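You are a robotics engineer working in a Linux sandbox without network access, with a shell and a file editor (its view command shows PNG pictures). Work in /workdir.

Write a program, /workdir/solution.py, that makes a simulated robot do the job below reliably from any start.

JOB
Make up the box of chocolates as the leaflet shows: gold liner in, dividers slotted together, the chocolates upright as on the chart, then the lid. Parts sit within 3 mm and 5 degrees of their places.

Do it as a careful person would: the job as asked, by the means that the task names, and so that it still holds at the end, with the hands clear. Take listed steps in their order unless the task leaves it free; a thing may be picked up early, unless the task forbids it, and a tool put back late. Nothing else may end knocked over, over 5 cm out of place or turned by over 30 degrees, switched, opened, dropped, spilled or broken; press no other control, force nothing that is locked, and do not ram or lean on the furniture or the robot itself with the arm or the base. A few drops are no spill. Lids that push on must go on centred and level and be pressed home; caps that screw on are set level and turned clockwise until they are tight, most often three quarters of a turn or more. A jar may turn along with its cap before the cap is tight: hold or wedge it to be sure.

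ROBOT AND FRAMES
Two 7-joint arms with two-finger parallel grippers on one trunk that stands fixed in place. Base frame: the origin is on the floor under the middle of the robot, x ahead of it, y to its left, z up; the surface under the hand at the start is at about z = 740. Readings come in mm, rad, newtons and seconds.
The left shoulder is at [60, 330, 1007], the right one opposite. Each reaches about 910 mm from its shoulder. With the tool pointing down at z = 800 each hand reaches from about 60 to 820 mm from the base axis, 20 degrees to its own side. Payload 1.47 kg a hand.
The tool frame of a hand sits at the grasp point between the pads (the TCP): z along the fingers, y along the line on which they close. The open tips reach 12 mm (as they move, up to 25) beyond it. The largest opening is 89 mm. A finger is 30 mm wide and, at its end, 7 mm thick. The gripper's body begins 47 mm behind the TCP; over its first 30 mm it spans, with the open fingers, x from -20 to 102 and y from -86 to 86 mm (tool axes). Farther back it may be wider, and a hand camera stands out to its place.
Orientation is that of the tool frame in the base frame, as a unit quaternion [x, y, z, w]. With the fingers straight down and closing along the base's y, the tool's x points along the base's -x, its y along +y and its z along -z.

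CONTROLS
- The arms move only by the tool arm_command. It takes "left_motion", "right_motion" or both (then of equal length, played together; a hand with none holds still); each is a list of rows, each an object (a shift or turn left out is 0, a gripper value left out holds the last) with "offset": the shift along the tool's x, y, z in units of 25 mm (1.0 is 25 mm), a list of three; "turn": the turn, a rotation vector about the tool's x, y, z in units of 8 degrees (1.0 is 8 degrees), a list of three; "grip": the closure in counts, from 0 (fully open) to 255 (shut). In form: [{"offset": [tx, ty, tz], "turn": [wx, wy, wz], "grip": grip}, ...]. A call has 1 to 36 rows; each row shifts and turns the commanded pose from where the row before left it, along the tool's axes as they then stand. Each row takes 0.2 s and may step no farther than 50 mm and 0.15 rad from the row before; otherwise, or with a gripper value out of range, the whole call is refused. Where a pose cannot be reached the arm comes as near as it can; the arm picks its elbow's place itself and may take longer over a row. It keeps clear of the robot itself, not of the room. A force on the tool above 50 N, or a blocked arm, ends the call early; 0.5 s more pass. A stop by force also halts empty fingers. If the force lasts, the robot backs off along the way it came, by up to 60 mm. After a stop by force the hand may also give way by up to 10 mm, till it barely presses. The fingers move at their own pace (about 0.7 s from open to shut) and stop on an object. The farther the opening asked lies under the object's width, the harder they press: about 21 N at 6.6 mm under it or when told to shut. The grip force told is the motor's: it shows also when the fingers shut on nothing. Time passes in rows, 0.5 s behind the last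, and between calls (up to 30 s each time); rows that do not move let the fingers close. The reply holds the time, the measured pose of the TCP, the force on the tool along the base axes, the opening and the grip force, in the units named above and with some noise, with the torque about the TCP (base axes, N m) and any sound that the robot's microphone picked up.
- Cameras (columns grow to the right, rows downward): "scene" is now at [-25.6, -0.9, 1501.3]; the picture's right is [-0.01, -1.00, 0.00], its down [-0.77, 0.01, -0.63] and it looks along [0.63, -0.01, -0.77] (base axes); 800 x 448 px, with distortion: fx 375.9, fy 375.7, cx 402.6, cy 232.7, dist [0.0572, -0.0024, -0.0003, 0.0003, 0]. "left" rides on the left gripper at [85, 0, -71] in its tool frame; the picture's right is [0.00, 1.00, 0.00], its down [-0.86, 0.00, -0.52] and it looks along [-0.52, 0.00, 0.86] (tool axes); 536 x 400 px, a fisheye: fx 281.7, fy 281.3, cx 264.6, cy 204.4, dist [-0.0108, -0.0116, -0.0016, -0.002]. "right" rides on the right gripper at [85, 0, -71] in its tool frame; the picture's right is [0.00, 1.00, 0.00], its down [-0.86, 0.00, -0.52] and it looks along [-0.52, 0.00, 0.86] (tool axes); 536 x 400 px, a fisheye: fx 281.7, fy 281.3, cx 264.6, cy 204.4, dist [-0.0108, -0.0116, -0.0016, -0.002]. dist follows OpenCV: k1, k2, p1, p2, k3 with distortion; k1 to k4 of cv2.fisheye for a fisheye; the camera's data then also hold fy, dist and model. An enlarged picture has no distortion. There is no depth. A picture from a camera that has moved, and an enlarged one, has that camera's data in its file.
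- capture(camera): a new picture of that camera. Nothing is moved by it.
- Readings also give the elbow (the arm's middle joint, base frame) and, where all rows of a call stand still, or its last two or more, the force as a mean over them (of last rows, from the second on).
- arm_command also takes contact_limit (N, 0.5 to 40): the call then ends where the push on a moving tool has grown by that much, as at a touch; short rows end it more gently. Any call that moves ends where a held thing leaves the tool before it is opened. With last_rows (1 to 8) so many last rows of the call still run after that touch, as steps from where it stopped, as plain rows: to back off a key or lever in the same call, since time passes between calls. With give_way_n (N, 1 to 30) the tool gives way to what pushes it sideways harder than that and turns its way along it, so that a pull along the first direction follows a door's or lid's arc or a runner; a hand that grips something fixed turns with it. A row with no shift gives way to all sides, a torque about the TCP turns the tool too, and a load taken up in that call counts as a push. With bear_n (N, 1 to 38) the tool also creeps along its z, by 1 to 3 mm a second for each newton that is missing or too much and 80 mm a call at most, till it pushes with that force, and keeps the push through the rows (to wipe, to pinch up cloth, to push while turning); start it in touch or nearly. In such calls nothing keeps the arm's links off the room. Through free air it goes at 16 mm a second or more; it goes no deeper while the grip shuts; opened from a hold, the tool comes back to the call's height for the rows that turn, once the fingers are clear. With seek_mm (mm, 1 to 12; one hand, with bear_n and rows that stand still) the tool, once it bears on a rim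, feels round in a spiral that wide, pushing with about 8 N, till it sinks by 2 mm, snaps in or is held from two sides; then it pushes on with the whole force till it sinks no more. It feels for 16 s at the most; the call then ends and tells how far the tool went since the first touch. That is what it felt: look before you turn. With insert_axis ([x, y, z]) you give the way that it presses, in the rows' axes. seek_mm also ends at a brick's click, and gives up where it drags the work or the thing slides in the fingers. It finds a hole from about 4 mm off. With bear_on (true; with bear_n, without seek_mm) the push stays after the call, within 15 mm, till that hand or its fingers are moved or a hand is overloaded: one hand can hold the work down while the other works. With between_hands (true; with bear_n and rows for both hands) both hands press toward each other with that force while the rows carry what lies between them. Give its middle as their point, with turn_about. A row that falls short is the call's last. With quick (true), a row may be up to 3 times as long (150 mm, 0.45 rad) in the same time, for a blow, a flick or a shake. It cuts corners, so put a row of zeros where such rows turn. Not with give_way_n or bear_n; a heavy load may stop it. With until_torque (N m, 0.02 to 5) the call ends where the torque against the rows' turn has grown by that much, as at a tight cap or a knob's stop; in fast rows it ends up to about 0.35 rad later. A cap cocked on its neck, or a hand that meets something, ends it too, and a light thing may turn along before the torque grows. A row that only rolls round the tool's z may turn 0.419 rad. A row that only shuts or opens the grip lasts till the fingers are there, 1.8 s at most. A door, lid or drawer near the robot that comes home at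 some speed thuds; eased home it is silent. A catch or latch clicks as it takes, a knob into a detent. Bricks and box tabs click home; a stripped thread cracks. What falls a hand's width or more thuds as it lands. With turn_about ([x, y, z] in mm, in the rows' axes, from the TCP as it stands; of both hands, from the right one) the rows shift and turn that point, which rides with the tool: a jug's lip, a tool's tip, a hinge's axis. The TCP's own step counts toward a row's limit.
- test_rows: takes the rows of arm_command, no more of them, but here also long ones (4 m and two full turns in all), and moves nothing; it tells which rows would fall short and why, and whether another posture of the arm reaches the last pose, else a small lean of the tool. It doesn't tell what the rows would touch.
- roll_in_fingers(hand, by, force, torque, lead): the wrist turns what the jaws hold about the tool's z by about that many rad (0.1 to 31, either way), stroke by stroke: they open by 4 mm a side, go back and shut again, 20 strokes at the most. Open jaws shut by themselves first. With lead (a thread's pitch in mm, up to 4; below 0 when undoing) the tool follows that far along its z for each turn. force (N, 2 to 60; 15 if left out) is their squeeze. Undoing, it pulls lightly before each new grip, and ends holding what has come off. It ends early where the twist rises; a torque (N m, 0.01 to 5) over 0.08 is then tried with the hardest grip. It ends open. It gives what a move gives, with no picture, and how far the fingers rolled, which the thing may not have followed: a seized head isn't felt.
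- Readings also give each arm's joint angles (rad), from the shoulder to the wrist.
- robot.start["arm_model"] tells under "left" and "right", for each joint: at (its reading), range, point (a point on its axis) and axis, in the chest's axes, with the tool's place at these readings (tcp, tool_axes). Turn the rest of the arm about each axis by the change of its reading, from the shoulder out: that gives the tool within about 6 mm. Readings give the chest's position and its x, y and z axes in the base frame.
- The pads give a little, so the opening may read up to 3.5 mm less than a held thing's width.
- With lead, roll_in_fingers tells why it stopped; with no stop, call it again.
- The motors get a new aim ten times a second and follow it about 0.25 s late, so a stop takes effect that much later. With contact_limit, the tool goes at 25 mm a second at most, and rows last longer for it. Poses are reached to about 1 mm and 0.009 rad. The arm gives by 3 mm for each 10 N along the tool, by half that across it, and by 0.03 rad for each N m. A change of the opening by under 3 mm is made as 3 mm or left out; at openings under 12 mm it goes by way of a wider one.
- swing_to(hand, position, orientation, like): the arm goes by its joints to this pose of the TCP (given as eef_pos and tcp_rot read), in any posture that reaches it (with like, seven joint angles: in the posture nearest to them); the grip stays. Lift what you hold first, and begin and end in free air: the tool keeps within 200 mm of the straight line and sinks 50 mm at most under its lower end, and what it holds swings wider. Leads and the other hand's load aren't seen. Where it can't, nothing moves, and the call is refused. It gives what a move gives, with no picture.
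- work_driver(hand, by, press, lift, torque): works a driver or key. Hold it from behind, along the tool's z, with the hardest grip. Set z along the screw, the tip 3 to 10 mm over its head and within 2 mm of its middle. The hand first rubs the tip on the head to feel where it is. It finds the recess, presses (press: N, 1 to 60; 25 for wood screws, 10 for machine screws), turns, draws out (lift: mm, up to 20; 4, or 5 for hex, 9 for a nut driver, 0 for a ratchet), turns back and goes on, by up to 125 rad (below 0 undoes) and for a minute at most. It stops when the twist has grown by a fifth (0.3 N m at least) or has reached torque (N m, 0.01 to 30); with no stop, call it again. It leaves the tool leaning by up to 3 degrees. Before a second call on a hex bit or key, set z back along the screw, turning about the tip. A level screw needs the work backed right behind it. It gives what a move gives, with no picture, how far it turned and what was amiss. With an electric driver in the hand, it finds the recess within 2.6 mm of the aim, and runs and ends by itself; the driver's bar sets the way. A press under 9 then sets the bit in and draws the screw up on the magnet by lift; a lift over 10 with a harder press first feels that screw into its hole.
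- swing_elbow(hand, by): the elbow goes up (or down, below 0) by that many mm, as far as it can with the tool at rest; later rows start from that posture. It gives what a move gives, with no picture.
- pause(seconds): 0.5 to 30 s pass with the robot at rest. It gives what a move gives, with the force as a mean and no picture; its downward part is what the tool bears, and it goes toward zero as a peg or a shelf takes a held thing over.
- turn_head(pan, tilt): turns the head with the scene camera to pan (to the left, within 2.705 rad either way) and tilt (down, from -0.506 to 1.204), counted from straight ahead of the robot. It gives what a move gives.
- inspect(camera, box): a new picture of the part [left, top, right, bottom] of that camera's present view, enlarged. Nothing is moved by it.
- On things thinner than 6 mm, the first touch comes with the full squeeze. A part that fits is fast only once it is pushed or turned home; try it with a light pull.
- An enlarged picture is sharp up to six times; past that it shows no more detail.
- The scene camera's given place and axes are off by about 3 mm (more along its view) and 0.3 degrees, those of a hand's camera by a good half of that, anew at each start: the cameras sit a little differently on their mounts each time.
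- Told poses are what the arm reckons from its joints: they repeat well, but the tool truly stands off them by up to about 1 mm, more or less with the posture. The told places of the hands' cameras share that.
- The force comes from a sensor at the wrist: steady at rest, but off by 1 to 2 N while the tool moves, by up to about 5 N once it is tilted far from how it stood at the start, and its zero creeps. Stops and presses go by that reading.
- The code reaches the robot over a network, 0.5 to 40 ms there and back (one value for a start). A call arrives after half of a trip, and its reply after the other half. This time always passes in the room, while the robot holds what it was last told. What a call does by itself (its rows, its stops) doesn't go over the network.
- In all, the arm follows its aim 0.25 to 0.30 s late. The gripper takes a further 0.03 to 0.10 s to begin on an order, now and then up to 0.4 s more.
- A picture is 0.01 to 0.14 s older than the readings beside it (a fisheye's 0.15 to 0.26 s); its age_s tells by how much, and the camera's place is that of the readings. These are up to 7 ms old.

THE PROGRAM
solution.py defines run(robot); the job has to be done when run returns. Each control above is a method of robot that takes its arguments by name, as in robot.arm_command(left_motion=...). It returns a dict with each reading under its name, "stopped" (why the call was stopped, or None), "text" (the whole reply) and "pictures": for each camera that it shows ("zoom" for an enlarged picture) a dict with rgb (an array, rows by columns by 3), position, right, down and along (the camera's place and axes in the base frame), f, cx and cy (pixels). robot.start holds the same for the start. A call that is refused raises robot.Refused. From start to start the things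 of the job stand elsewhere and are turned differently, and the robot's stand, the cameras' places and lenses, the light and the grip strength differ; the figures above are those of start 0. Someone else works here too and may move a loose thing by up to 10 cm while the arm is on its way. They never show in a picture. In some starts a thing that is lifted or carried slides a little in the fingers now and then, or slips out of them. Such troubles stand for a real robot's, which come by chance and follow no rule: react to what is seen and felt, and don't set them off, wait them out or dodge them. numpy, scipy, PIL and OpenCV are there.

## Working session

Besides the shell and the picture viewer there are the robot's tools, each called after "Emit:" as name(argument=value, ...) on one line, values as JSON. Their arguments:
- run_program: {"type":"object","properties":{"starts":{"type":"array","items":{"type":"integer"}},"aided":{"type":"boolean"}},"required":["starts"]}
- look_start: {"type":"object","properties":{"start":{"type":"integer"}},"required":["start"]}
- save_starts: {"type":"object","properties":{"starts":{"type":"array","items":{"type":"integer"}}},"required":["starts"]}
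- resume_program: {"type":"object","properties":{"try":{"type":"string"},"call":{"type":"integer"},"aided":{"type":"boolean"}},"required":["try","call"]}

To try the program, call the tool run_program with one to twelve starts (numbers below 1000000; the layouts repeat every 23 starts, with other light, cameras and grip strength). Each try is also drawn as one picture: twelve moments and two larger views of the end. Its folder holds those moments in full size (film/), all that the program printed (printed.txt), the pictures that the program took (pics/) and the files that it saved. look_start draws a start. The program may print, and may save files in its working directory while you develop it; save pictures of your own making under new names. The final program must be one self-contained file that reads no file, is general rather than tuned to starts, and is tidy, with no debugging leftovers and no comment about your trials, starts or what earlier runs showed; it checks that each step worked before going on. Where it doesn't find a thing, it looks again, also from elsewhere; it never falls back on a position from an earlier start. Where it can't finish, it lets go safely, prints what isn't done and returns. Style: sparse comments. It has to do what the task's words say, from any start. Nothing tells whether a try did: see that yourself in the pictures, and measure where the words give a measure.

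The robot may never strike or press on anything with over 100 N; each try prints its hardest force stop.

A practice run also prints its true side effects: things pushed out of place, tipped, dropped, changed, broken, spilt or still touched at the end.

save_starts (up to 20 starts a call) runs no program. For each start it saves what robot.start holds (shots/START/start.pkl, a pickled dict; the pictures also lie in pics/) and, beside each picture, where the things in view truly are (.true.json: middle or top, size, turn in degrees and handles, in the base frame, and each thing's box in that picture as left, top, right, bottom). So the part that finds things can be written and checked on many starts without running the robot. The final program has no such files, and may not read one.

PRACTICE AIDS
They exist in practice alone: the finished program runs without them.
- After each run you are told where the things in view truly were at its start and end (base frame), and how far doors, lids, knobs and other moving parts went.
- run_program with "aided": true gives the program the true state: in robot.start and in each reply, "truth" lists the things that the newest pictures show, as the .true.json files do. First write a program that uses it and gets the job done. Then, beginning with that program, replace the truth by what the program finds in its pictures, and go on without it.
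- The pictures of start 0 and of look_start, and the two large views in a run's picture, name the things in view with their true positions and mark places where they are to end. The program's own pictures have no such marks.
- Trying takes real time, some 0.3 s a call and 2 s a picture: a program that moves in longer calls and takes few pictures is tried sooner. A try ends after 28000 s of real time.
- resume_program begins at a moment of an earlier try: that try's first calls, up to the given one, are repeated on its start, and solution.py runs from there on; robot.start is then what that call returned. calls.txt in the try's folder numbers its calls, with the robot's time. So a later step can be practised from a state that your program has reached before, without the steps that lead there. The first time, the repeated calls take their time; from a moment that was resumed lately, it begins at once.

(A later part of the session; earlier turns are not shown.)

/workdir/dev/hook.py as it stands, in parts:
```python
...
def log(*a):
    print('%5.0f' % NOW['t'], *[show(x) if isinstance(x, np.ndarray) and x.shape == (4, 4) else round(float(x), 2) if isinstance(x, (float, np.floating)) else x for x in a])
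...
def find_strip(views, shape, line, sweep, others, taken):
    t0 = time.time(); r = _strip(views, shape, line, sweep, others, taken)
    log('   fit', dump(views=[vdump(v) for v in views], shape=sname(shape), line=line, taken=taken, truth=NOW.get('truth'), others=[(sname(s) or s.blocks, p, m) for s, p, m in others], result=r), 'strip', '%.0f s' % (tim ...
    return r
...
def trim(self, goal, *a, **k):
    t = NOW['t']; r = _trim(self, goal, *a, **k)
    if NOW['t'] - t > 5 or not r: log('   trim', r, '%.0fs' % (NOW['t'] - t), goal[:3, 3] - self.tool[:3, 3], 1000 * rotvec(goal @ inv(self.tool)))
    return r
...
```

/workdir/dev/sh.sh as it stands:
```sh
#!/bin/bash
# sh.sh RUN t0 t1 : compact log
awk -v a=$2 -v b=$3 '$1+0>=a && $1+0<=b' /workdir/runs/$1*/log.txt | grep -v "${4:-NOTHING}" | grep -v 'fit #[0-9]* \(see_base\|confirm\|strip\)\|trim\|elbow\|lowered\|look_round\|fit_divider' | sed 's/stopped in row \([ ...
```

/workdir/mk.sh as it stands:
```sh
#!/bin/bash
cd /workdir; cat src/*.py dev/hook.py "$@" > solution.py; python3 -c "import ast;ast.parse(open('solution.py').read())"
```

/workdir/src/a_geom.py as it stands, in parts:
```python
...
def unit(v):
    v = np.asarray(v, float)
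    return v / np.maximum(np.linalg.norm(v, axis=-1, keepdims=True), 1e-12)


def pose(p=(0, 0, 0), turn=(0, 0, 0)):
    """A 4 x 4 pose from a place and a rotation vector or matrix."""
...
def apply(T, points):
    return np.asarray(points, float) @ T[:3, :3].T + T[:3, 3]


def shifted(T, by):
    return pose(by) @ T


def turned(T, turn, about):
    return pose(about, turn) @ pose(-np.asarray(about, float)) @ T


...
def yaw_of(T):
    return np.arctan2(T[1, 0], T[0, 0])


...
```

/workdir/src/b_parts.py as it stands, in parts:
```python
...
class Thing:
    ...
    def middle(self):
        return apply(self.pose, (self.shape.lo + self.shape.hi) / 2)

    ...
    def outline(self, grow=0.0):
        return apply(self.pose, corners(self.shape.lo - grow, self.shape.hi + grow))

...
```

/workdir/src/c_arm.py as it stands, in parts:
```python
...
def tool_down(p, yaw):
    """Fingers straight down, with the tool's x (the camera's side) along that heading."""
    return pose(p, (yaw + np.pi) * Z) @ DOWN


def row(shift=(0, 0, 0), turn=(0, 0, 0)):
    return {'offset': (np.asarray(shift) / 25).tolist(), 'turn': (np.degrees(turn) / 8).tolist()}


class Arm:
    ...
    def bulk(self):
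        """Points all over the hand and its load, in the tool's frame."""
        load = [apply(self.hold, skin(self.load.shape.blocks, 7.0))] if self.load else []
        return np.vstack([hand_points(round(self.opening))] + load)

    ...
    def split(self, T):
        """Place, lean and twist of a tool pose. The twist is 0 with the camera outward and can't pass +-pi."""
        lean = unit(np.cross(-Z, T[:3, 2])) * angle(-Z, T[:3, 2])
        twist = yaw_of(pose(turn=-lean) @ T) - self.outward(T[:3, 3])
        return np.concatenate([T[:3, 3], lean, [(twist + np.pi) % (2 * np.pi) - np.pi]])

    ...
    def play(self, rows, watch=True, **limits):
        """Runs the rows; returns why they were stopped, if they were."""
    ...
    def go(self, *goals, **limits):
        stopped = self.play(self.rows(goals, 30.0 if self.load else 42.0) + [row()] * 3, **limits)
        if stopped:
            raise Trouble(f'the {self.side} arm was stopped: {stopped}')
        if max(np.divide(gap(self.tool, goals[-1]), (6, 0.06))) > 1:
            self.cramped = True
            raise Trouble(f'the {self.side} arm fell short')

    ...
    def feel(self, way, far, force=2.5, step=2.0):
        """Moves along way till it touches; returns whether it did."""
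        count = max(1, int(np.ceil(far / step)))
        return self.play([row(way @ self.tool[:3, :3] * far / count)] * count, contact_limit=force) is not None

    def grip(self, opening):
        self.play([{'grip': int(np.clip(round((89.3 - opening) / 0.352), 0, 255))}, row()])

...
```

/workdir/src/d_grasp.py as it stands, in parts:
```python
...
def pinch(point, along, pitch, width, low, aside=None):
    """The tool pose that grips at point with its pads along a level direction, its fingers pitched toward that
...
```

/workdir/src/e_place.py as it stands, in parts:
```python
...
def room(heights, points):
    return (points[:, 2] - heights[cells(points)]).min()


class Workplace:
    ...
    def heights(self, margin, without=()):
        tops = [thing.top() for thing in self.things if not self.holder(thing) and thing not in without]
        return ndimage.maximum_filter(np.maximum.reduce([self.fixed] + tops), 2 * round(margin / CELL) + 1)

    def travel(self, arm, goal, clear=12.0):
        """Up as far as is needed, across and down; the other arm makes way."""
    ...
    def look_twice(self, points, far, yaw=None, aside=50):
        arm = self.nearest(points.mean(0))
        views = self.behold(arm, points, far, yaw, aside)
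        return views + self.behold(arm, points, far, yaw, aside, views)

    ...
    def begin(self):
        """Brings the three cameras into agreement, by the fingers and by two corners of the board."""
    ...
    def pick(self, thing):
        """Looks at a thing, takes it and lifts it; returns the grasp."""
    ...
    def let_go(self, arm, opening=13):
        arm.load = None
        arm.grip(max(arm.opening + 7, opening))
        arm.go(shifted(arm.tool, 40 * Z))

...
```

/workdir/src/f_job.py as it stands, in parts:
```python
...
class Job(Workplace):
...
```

Emit:
resume_program(try="041_start141", call=326)

```text
start 141: the program ran to its end; ended at 1196 s after 272 calls; force stops 1, the hardest at 50 N; side effects: none; picture: runs/046_start141/film.png
truly, at the start (base frame, mm): red box bottom middle [585.0, -70.0, 754.0], turned -90.0 degrees; gold liner middle [737.0, 180.0, 758.0], turned -90.0 degrees; long divider middle [620.0, -330.0, 762.0], turned -90.0 degrees; long divider middle [650.0, -330.0, 762.0], turned -90.0 degrees; short divider middle [530.0, -330.0, 762.0], turned -90.0 degrees; short divider middle [560.0, -330.0, 762.0], turned -90.0 degrees; short divider middle [590.0, -330.0, 762.0], turned -90.0 degrees; raspberry chocolate middle [423.0, 11.0, 753.0], turned 136.0 degrees; white chocolate middle [381.0, 217.0, 750.0], turned -146.0 degrees; green tea chocolate middle [513.0, 155.0, 758.0], turned -133.0 degrees; dark chocolate middle [560.0, 325.0, 758.0], turned -90.0 degrees; gold foil chocolate middle [390.0, 21.0, 750.0], turned -47.0 degrees; strawberry chocolate middle [569.0, 177.0, 758.0], turned -4.0 degrees; strawberry chocolate middle [631.0, 293.0, 758.0], turned -100.0 degrees; gold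 foil chocolate middle [737.0, -116.0, 760.0], turned -93.0 degrees; dark chocolate middle [691.0, 332.0, 758.0], turned 69.0 degrees
truly, at the end (base frame, mm): red box bottom middle [567.0, 0.0, 754.0], turned -90.0 degrees; gold liner middle [567.0, 0.0, 761.0], turned -90.0 degrees; long divider middle [429.0, -252.0, 741.0], turned -79.0 degrees; long divider middle [642.0, -296.0, 769.0], turned -90.0 degrees; short divider middle [528.0, -330.0, 762.0], turned -90.0 degrees; short divider middle [558.0, -330.0, 762.0], turned -90.0 degrees; short divider middle [588.0, -330.0, 762.0], turned -90.0 degrees; raspberry chocolate middle [423.0, 11.0, 753.0], turned 136.0 degrees; white chocolate middle [381.0, 217.0, 750.0], turned -146.0 degrees; green tea chocolate middle [513.0, 155.0, 758.0], turned -133.0 degrees; dark chocolate middle [560.0, 325.0, 758.0], turned -90.0 degrees; gold foil chocolate middle [390.0, 21.0, 750.0], turned -47.0 degrees; strawberry chocolate middle [569.0, 177.0, 758.0], turned -4.0 degrees; strawberry chocolate middle [631.0, 293.0, 758.0], turned -100.0 degrees; gold foil chocolate middle [737.0, -116.0, 760.0], turned -93.0 degrees; dark chocolate middle [691.0, 332.0, 758.0], turned 69.0 degrees
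```

```bash
cd /workdir && grep -B9 "RESULT\|Error\|Trouble" runs/046_start141/log.txt | grep "RESULT\| at \[\|Error\|Trouble\|limit at" | sed 's/  */ /g; s/stop.*limit at/LIMIT/' | cut -c5-64 | awk '/ at \[/{a=$0;next}{print a,$0}'
```

```text
 at [ 405.02 -118.62 741.91] [92.35 89.52] top [-1. -0.04 0.  RESULT now z -1.1 -0.0 w 0.0 0.0 N 23 roll 3
 at [ 407.32 -118.31 742.24] [92.02 90.43] top [-1. -0.04 -0  RESULT up1 z -1.7 -0.3 w 0.0 0.0 N 23 roll 0
 at [ 410.38 -117.77 741.78] [90.92 89.84] top [-1. -0.02 0.  RESULT pitch z -1.4 0.3 w 0.0 0.0 N 13 roll 0
 at [ 399.05 -121.72 741.92] [91.83 95.76] top [-0.99 -0.03   RESULT nobear z -1.3 -0.0 w 0.0 0.0 N 23 roll -7
 at [ 412.55 -120.74 741.79] [97.39 89.46] top [-0.99 -0.13   RESULT flip z -1.2 0.1 w 0.0 0.0 N 20 roll 0
 at [ 419.71 -119.72 742.52] [96.38 90.98] top [-0.99 -0.11   LIMIT 50 N (the readings are from after the [413.3 -70. 764
 at [ 419.71 -119.72 742.52] [96.38 90.98] top [-0.99 -0.11   RESULT bear9 z 1.8 -2.4 w 0.0 0.0 N 22 roll 0
 at [ 417.33 -254.55 742. ] [92.79 91.15] top [-1. -0.05 -0.  RESULT now z -1.4 -0.3 w 0.0 0.0 N 23 roll 0
 at [ 417.95 -254.68 742.55] [92.73 95.69] top [-0.99 -0.05   RESULT x45 z -2.0 -0.5 w 0.0 0.0 N 21 roll 0
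 at [ 415.97 -212.47 742.51] [92.54 96.42] top [-0.99 -0.04   RESULT flip z -1.8 -0.7 w 0.0 0.0 N 23 roll 0
6 at [ 407.44 -246.95 741.74] [90.72 89.43] top [-1. -0.01 0 9 RESULT pitch z -1.1 -0.4 w 0.0 0.0 N 22 roll -2
6 at [ 399.46 -247.12 741.94] [86.36 90.79] top [-1. 0.06 -0 6 RESULT slow z -1.3 -0.0 w 0.0 0.0 N 22 roll 0
4 at [ 403.31 -246.96 742.03] [86.48 90.68] top [-1. 0.06 -0 9 RESULT up1 z -1.3 -0.2 w 0.0 0.0 N 23 roll 1
6 at [ 401.73 -252.99 741.82] [85.7 89.82] top [-1. 0.07 0.  9 RESULT now z -1.3 0.6 w 0.0 0.0 N 23 roll -3
7 at [ 424.3 -253.33 742.22] [100.02 91.03] top [-0.98 -0.17 0 RESULT x20 z -1.9 -0.7 w 0.0 0.0 N 23 roll -3
8 at [ 423.37 -253.16 741.67] [100.43 94.82] top [-0.98 -0.1 2 RESULT x0 z -1.2 1.6 w 0.0 0.0 N 22 roll -0
```

```bash
cd /workdir/dev && cat > e24.py <<'E'

def work(self):
    self.begin()
    for k, d in enumerate(self.dividers[:4]):
        arm = self.pick(d).arm
        spot = np.array([[330, -260, 740], [400, -260, 740], [330, -430, 740], [400, -430, 740]][k], float)
        T = tool_down([0, 0, 0], -np.pi / 2) @ pose(turn=(0.6 if k % 2 else -0.6) * X)
        T = shifted(T, spot - apply(T @ arm.hold, 9 * Z)); T = shifted(T, (6 - room(self.heights(4), apply(T, arm.bulk()))) * Z)
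        self.travel(arm, T); log('laid', d.pose[:3, 0], d.pose[:3, 2]); self.let_go(arm, 40)
        near = Thing(d.shape, pose(spot, np.pi / 2 * Z)); d.pose = None
        for v in range(4):
            views = self.look_twice(near.outline(40), 110, yaw_of(near.pose), 60)
            T, q = find_strip(views, d.shape, near.pose, 0.5, [], [o.pose for o in self.dividers if o is not d])
            d.pose = near.pose = T
            along = unit(d.pose[:3, 0] * [1, 1, 0])
            G = min((pinch(d.middle + 45 * along, s * along, 0, 18, 1) for s in (1, -1)), key=lambda T: abs(arm.split(T)[6]))
            arm.grip(30)
            self.travel(arm, shifted(G, 12 * Z), 0.0); arm.trim(shifted(G, 12 * Z), 0.7)
            arm.feel(-Z, 18, 2.5); z0 = arm.tool[2, 3]
            arm.play([row()] * 4 + [{'grip': 255}, row()], bear_n=4)
            z1, w = arm.tool[2, 3], arm.opening
            arm.play([row(-5 * Z)] * 2 + [row()] * 2); w2 = arm.opening
            log('RESULT', d.middle.round(), 'top %.1f z %.1f %.1f w %.1f %.1f' % (T[0, 2], z0, z1, w, w2))
            if w2 > 1: arm.feel(-Z, 10, 2.5)
            arm.grip(30); arm.go(shifted(arm.tool, 40 * Z))
Job.work = work
E
cd .. && ./mk.sh dev/e24.py && echo ok; grep -h "left the tool" runs/041_start1{45,49,50,44}/log.txt | cut -c1-12 | tr '\n' ' '; dev/sh.sh 041_start145 395 425; dev/sh.sh 041_start150 380 480 "  seek"
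```

```text
ok
 1312    sto  1378    sto  2691    sto  1188    sto   707    sto   968    sto  397 fit #31 locate SHORT [-0.18 -0.28 -0.25] [ 2.12 -0.04 0.08] q 0.93
 401 fit #32 locate SHORT [ 0.24 0.26 -0.05] [-0.13 -0.09 -0.02] q 0.98
 408 stop right touch 16 [518.6 -68.6 773.3] F [-0.5 -0.4 0.5] w 30.0
 412 picked right w 2.0 N 24.2 split [ 0.03 -0.06 0. 0.03] stretch 435 turn 0.0
 412 lay_down
 421 stop right touch 6 [554.7 -52.4 777.1] F [-0.6 -0.4 0.6] w 2.0
 423 TROUBLE the short divider was askew in the fingers
 385 TRUE [([452, -104, 747])]
 399 fit #32 locate SHORT [ 0.12 0.12 -0.16] [ 0.68 -0. -0.01] q 0.92
 402 fit #33 locate SHORT [ 0.21 -0.11 -0.03] [-0.18 -0.05 -0.05] q 1.0
 409 stop right touch 16 [ 408.4 -134.6 766.2] F [ 0.3 -0.4 0.6] w 30.1
 412 TROUBLE the short divider is not in the fingers
 436 TRUE [([449, -98, 746])]
 451 fit #35 locate SHORT [ 0.17 0.12 -0.11] [ 0.76 -0.01 -0.02] q 0.93
 455 fit #36 locate SHORT [ 0.4 0.11 -0.05] [-0.2 -0.05 0.08] q 1.0
 461 stop right touch 16 [ 404.5 -129. 766. ] F [ 0.1 -0.1 0.7] w 30.1
 464 TROUBLE the short divider is not in the fingers
```

Emit:
run_program(starts=[141])

```text
start 141: the program ran to its end; ended at 629 s after 306 calls; force stops 0; side effects: none; picture: runs/047_start141/film.png
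truly, at the start (base frame, mm): red box bottom middle [585.0, -70.0, 754.0], turned -90.0 degrees; gold liner middle [737.0, 180.0, 758.0], turned -90.0 degrees; long divider middle [620.0, -330.0, 762.0], turned -90.0 degrees; long divider middle [650.0, -330.0, 762.0], turned -90.0 degrees; short divider middle [530.0, -330.0, 762.0], turned -90.0 degrees; short divider middle [560.0, -330.0, 762.0], turned -90.0 degrees; short divider middle [590.0, -330.0, 762.0], turned -90.0 degrees; raspberry chocolate middle [423.0, 11.0, 753.0], turned 136.0 degrees; white chocolate middle [381.0, 217.0, 750.0], turned -146.0 degrees; green tea chocolate middle [513.0, 155.0, 758.0], turned -133.0 degrees; dark chocolate middle [560.0, 325.0, 758.0], turned -90.0 degrees; gold foil chocolate middle [390.0, 21.0, 750.0], turned -47.0 degrees; strawberry chocolate middle [569.0, 177.0, 758.0], turned -4.0 degrees; strawberry chocolate middle [631.0, 293.0, 758.0], turned -100.0 degrees; gold foil chocolate middle [737.0, -116.0, 760.0], turned -93.0 degrees; dark chocolate middle [691.0, 332.0, 758.0], turned 69.0 degrees
truly, at the end (base frame, mm): red box bottom middle [585.0, -70.0, 754.0], turned -90.0 degrees; gold liner middle [737.0, 180.0, 758.0], turned -90.0 degrees; long divider middle [396.0, -261.0, 741.0], turned 91.0 degrees; long divider middle [334.0, -260.0, 741.0], turned 90.0 degrees; short divider middle [530.0, -330.0, 762.0], turned -90.0 degrees; short divider middle [394.0, -432.0, 741.0], turned 91.0 degrees; short divider middle [359.0, -432.0, 741.0], turned 90.0 degrees; raspberry chocolate middle [423.0, 11.0, 753.0], turned 136.0 degrees; white chocolate middle [381.0, 217.0, 750.0], turned -146.0 degrees; green tea chocolate middle [513.0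, 155.0, 758.0], turned -133.0 degrees; dark chocolate middle [560.0, 325.0, 758.0], turned -90.0 degrees; gold foil chocolate middle [390.0, 21.0, 750.0], turned -47.0 degrees; strawberry chocolate middle [569.0, 177.0, 758.0], turned -4.0 degrees; strawberry chocolate middle [631.0, 293.0, 758.0], turned -100.0 degrees; gold foil chocolate middle [737.0, -116.0, 760.0], turned -93.0 degrees; dark chocolate middle [691.0, 332.0, 758.0], turned 69.0 degrees
```

```bash
cd /workdir && grep "RESULT\|laid\|Error\|Trouble\|limit at" runs/047_start141/log.txt | sed 's/  */ /g; s/stop.*limit at/LIMIT/' | cut -c1-84
```

```text
 101 laid [-0. 1. -0.] [0.56 0. 0.83]
 126 RESULT [ 335. -260. 742.] top 1.0 z 764.8 766.3 w 0.0 0.0
 145 RESULT [ 335. -260. 742.] top 1.0 z 765.1 766.1 w 0.0 0.0
 166 RESULT [ 333. -260. 742.] top 1.0 z 765.0 766.3 w 0.0 0.0
 185 RESULT [ 334. -261. 742.] top 1.0 z 765.0 766.2 w 0.0 0.0
 230 laid [-0. 1. -0.] [-0.56 0. 0.83]
 258 RESULT [ 396. -260. 742.] top -1.0 z 765.1 765.2 w 18.1 18.1
 280 RESULT [ 396. -260. 742.] top -1.0 z 764.9 765.2 w 18.1 18.1
 304 RESULT [ 396. -261. 742.] top -1.0 z 764.8 765.1 w 18.1 18.1
 326 RESULT [ 396. -261. 742.] top -1.0 z 764.8 765.2 w 18.1 18.1
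 353 laid [-0. 1. -0.] [0.57 0. 0.82]
 384 RESULT [ 335. -432. 742.] top 1.0 z 765.0 766.3 w 0.0 0.0
 411 RESULT [ 337. -431. 742.] top 1.0 z 764.8 769.0 w 3.6 0.8
 438 RESULT [ 348. -431. 742.] top 1.0 z 764.8 766.2 w 0.0 0.0
 466 RESULT [ 354. -432. 742.] top 1.0 z 764.9 767.0 w 0.0 0.0
 498 laid [-0. 1. 0.] [-0.57 -0.01 0.82]
 527 RESULT [ 394. -431. 742.] top -1.0 z 764.9 765.2 w 18.1 18.1
 558 RESULT [ 394. -431. 742.] top -1.0 z 764.8 765.1 w 18.1 18.1
 590 RESULT [ 394. -431. 742.] top -1.0 z 764.8 765.1 w 18.1 18.1
 625 RESULT [ 394. -432. 741.] top -1.0 z 764.9 765.2 w 18.1 18.1
```

```bash
cd /workdir; cd dev && cat > e25.py <<'E'

def work(self):
    self.begin()
    S0 = int(os.getcwd().split('start')[-1].split('_')[0])
    V = ['steps', 'ask16', 'pitch.5', 'roll+', 'roll-', 'yaw', 'press', 'end', 'steps2', 'pitch.9', 'bigroll+', 'bigroll-', 'pitch-.4', 'ask17']
    V = V[::1 if S0 % 2 else -1] * 2
    for k, d in enumerate(self.dividers):
        if not V: break
        arm = self.pick(d).arm
        spot = np.array([[330, -260, 740], [410, -260, 740], [330, -430, 740], [410, -430, 740], [370, -110, 740]][k], float)
        T = tool_down([0, 0, 0], -np.pi / 2) @ pose(turn=-0.6 * X)
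        if (T @ arm.hold)[1, 0] * np.sign((T @ arm.hold)[0, 2]) < 0: log('other way')
        T = shifted(T, spot - apply(T @ arm.hold, 9 * Z)); T = shifted(T, (6 - room(self.heights(4), apply(T, arm.bulk()))) * Z)
        self.travel(arm, T); self.let_go(arm, 40)
        near = Thing(d.shape, pose(spot, np.pi / 2 * Z)); d.pose = None
        while V:
            views = self.look_twice(near.outline(40), 110, yaw_of(near.pose), 60)
            T, q = find_strip(views, d.shape, near.pose, 0.5, [], [o.pose for o in self.dividers if o is not d])
            if T is None: break
            d.pose = near.pose = T
            if T[0, 2] < 0.8: log('turned over', T[:3, 2]); break
            v = V.pop(0)
            along = unit(d.pose[:3, 0] * [1, 1, 0]); pitch = float(v[5:]) if 'pitch' in v else 0
            x = d.shape.hi[0] + 4 if v == 'end' else 25
            G = min((pinch(d.middle + x * along, s * along, pitch, 18, 1) for s in (1, -1)), key=lambda T: abs(arm.split(T)[6]))
            if 'roll' in v: G = turned(G, (0.25 if 'big' in v else 0.03) * float(v[-1] + '1') * Y, d.middle)
            if v == 'yaw': G = turned(G, 0.2 * Z, G[:3, 3])
            arm.grip(34 if v == 'yaw' else 30 if 'big' in v else 24)
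            self.travel(arm, shifted(G, 15 * Z), 0.0); arm.trim(shifted(G, 15 * Z), 0.7)
            arm.feel(-Z, 21, 2.5); z0 = arm.tool[2, 3]; tr = []
            if v == 'press': arm.feel(-Z, 5, 12, 1)
            if v == 'steps2': arm.play([row()] * 4, bear_n=4)
            for w in (21, 18, 15, 12, 0) if 'steps' in v else (19.5, 16.5) if v == 'ask17' else (15.5,) if v == 'ask16' else (15.5, 0):
                arm.grip(w); tr.append('%.1f/%.1f' % (arm.opening, arm.tool[2, 3] - z0))
            arm.play([row(-5 * Z)] * 2 + [row()] * 2); w2 = arm.opening
            log('RESULT', d.name[:5], v, *tr, 'then %.1f N %.0f' % (w2, arm.squeeze))
            if arm.squeeze > 5 and w2 > 1: arm.feel(-Z, 10, 2.5)
            arm.grip(30); arm.go(shifted(arm.tool, 40 * Z))
Job.work = work
E
cd .. && ./mk.sh dev/e25.py && echo ok
```

```text
ok
```

Emit:
run_program(starts=[141,164])

```text
start 141: the program ran to its end; ended at 707 s after 433 calls; force stops 0; side effects: none; picture: runs/048_start141/film.png
truly, at the start (base frame, mm): red box bottom middle [585.0, -70.0, 754.0], turned -90.0 degrees; gold liner middle [737.0, 180.0, 758.0], turned -90.0 degrees; long divider middle [620.0, -330.0, 762.0], turned -90.0 degrees; long divider middle [650.0, -330.0, 762.0], turned -90.0 degrees; short divider middle [530.0, -330.0, 762.0], turned -90.0 degrees; short divider middle [560.0, -330.0, 762.0], turned -90.0 degrees; short divider middle [590.0, -330.0, 762.0], turned -90.0 degrees; raspberry chocolate middle [423.0, 11.0, 753.0], turned 136.0 degrees; white chocolate middle [381.0, 217.0, 750.0], turned -146.0 degrees; green tea chocolate middle [513.0, 155.0, 758.0], turned -133.0 degrees; dark chocolate middle [560.0, 325.0, 758.0], turned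 -90.0 degrees; gold foil chocolate middle [390.0, 21.0, 750.0], turned -47.0 degrees; strawberry chocolate middle [569.0, 177.0, 758.0], turned -4.0 degrees; strawberry chocolate middle [631.0, 293.0, 758.0], turned -100.0 degrees; gold foil chocolate middle [737.0, -116.0, 760.0], turned -93.0 degrees; dark chocolate middle [691.0, 332.0, 758.0], turned 69.0 degrees
truly, at the end (base frame, mm): red box bottom middle [585.0, -70.0, 754.0], turned -90.0 degrees; gold liner middle [737.0, 180.0, 758.0], turned -90.0 degrees; long divider middle [620.0, -330.0, 762.0], turned -90.0 degrees; long divider middle [328.0, -278.0, 741.0], turned -84.0 degrees; short divider middle [530.0, -330.0, 762.0], turned -90.0 degrees; short divider middle [560.0, -330.0, 762.0], turned -90.0 degrees; short divider middle [590.0, -330.0, 762.0], turned -90.0 degrees; raspberry chocolate middle [423.0, 11.0, 753.0], turned 136.0 degrees; white chocolate middle [381.0, 217.0, 750.0], turned -146.0 degrees; green tea chocolate middle [513.0, 155.0, 758.0], turned -133.0 degrees; dark chocolate middle [560.0, 325.0, 758.0], turned -90.0 degrees; gold foil chocolate middle [390.0, 21.0, 750.0], turned -47.0 degrees; strawberry chocolate middle [569.0, 177.0, 758.0], turned -4.0 degrees; strawberry chocolate middle [631.0, 293.0, 758.0], turned -100.0 degrees; gold foil chocolate middle [737.0, -116.0, 760.0], turned -93.0 degrees; dark chocolate middle [691.0, 332.0, 758.0], turned 69.0 degrees

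start 164: the program ran to its end; ended at 765 s after 426 calls; force stops 0; side effects: none; picture: runs/048_start164/film.png
truly, at the start (base frame, mm): red box bottom middle [585.0, -70.0, 754.0], turned -90.0 degrees; gold liner middle [737.0, 180.0, 758.0], turned -90.0 degrees; long divider middle [620.0, -330.0, 762.0], turned -90.0 degrees; long divider middle [650.0, -330.0, 762.0], turned -90.0 degrees; short divider middle [530.0, -330.0, 762.0], turned -90.0 degrees; short divider middle [560.0, -330.0, 762.0], turned -90.0 degrees; short divider middle [590.0, -330.0, 762.0], turned -90.0 degrees; raspberry chocolate middle [423.0, 12.0, 753.0], turned 136.0 degrees; white chocolate middle [381.0, 217.0, 750.0], turned -146.0 degrees; green tea chocolate middle [513.0, 155.0, 758.0], turned -133.0 degrees; dark chocolate middle [560.0, 325.0, 758.0], turned -90.0 degrees; gold foil chocolate middle [390.0, 22.0, 750.0], turned -47.0 degrees; strawberry chocolate middle [569.0, 177.0, 758.0], turned -4.0 degrees; strawberry chocolate middle [631.0, 293.0, 758.0], turned -100.0 degrees; gold foil chocolate middle [737.0, -116.0, 760.0], turned -93.0 degrees; dark chocolate middle [691.0, 332.0, 758.0], turned 69.0 degrees
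truly, at the end (base frame, mm): red box bottom middle [585.0, -70.0, 754.0], turned -90.0 degrees; gold liner middle [737.0, 180.0, 758.0], turned -90.0 degrees; long divider middle [620.0, -330.0, 762.0], turned -90.0 degrees; long divider middle [344.0, -278.0, 741.0], turned 89.0 degrees; short divider middle [530.0, -330.0, 762.0], turned -90.0 degrees; short divider middle [560.0, -330.0, 762.0], turned -90.0 degrees; short divider middle [590.0, -330.0, 762.0], turned -90.0 degrees; raspberry chocolate middle [423.0, 12.0, 753.0], turned 136.0 degrees; white chocolate middle [381.0, 217.0, 750.0], turned -146.0 degrees; green tea chocolate middle [513.0, 155.0, 758.0], turned -133.0 degrees; dark chocolate middle [560.0, 325.0, 758.0], turned -90.0 degrees; gold foil chocolate middle [390.0, 22.0, 750.0], turned -47.0 degrees; strawberry chocolate middle [569.0, 177.0, 758.0], turned -4.0 degrees; strawberry chocolate middle [631.0, 293.0, 758.0], turned -100.0 degrees; gold foil chocolate middle [737.0, -116.0, 760.0], turned -93.0 degrees; dark chocolate middle [691.0, 332.0, 758.0], turned 69.0 degrees
```

```bash
cd /workdir && for s in 141 164; do grep "RESULT\|turned over\|other way\|Error\|Trouble\|limit at" runs/048_start$s/log.txt | sed 's/  */ /g; s/stop.*limit at/LIMIT/; s/RESULT//' | cut -c5-90; echo; done
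```

```text
other way
  long steps 20.9/0.0 18.1/-0.1 18.1/0.0 18.1/0.0 18.1/0.0 then 18.1 N 28
  long ask16 18.1/0.3 then 18.1 N 16
  long pitch.5 18.1/0.1 18.1/0.1 then 18.1 N 28
  long roll+ 17.6/-0.1 0.0/0.4 then 0.0 N 23
  long roll- 18.1/0.0 18.1/0.0 then 18.1 N 19
  long yaw 16.4/2.0 0.0/1.3 then 0.0 N 23
  long press 18.1/0.0 18.1/0.0 then 18.1 N 28
  long end 18.1/0.1 0.0/0.8 then 0.0 N 23
  long steps2 21.6/-0.1 18.1/0.1 18.1/0.1 18.1/0.1 18.1/0.1 then 18.1 N 18
  long pitch.9 18.1/0.0 18.1/0.0 then 18.1 N 28
  long bigroll+ 16.0/0.0 0.0/0.0 then 0.0 N 22
  long bigroll- 16.0/0.0 0.0/0.0 then 0.0 N 22
  long pitch-.4 18.1/0.0 18.1/0.0 then 18.1 N 28
  long ask17 19.6/0.0 18.1/0.2 then 16.4 N 0
  long steps 20.9/0.0 18.1/0.1 18.1/0.1 18.1/0.1 18.1/0.1 then 18.1 N 28
  long ask16 18.1/0.1 then 18.1 N 18
  long pitch.5 18.1/0.1 18.1/0.1 then 18.1 N 28
  long roll+ 16.0/1.1 0.0/1.1 then 0.0 N 22
  long roll- 15.5/0.3 0.0/0.4 then 0.0 N 23
  long yaw 15.3/2.4 0.0/1.5 then 0.0 N 23
  long press 18.1/0.0 18.1/0.0 then 18.1 N 18
  long end 17.6/0.3 17.6/0.3 then 17.6 N 28
  long steps2 21.1/0.0 18.1/0.2 18.1/0.2 18.1/0.2 18.1/0.2 then 18.1 N 18
  long pitch.9 18.1/0.2 18.1/0.2 then 18.1 N 28
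  long bigroll+ 16.0/-0.1 0.0/0.0 then 0.0 N 22
  long bigroll- 16.0/-0.1 0.0/0.0 then 0.0 N 22
  long pitch-.4 18.1/0.2 18.1/0.2 then 18.1 N 28
  long ask17 19.6/0.0 18.1/0.1 then 18.1 N 3

  long ask17 20.0/0.0 16.9/0.7 then 16.9 N 0
  long pitch-.4 17.9/0.1 17.9/0.1 then 17.9 N 19
  long bigroll- 15.6/-0.1 0.0/0.0 then 0.0 N 17
  long bigroll+ 16.1/0.0 0.0/0.0 then 0.0 N 17
  long pitch.9 17.9/0.0 17.9/0.0 then 17.9 N 20
  long steps2 20.8/0.1 18.7/0.9 15.6/1.4 12.5/1.5 0.0/1.1 then 0.0 N 0
  long end 16.1/0.9 0.0/0.7 then 0.0 N 17
  long press 16.1/1.3 0.0/0.9 then 0.0 N 17
  long yaw 16.4/2.1 0.0/1.6 then 0.0 N 17
  long roll- 16.1/1.0 0.0/0.6 then 0.0 N 17
  long roll+ 16.1/0.9 0.0/0.7 then 0.0 N 16
  long pitch.5 17.9/0.1 17.9/0.1 then 17.9 N 20
  long ask16 16.1/1.2 then 15.6 N 0
  long steps 20.8/0.0 17.7/0.2 15.6/1.4 12.7/1.6 0.0/0.7 then 0.0 N 17
  long ask17 20.0/0.0 17.2/0.3 then 16.9 N 0
  long pitch-.4 17.9/0.1 17.9/0.1 then 17.9 N 21
  long bigroll- 15.6/-0.1 0.0/0.0 then 0.0 N 17
  long bigroll+ 16.1/0.0 0.0/0.0 then 0.0 N 17
  long pitch.9 17.9/0.0 17.9/0.0 then 17.9 N 20
  long steps2 21.6/0.0 17.9/0.0 15.6/1.3 12.5/1.6 0.0/0.9 then 0.0 N 17
  long end 16.1/1.5 0.0/1.1 then 0.0 N 17
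  long press 16.4/1.1 0.0/0.9 then 0.0 N 17
  long yaw 16.4/2.1 0.0/1.5 then 0.0 N 17
  long roll- 16.1/0.7 0.0/0.5 then 0.0 N 16
  long roll+ 16.1/0.8 0.0/0.5 then 0.0 N 17
  long pitch.5 17.9/0.1 17.9/0.1 then 17.9 N 20
  long ask16 16.1/1.6 then 15.6 N 0
  long steps 20.8/0.0 17.7/0.3 15.1/1.7 12.5/1.8 0.0/1.1 then 0.0 N 17
```

```bash
cd /workdir && wc -l src/*.py dev/hook.py && cat mk.sh
```

```text
   173 src/a_geom.py
   194 src/b_fit.py
    86 src/b_parts.py
   171 src/b_sweet.py
   188 src/b_table.py
   110 src/b_vstrip.py
   182 src/c_arm.py
    96 src/d_grasp.py
   370 src/e_place.py
   488 src/f_job.py
   113 dev/hook.py
  2171 total
#!/bin/bash
cd /workdir; cat src/*.py dev/hook.py "$@" > solution.py; python3 -c "import ast;ast.parse(open('solution.py').read())"
```

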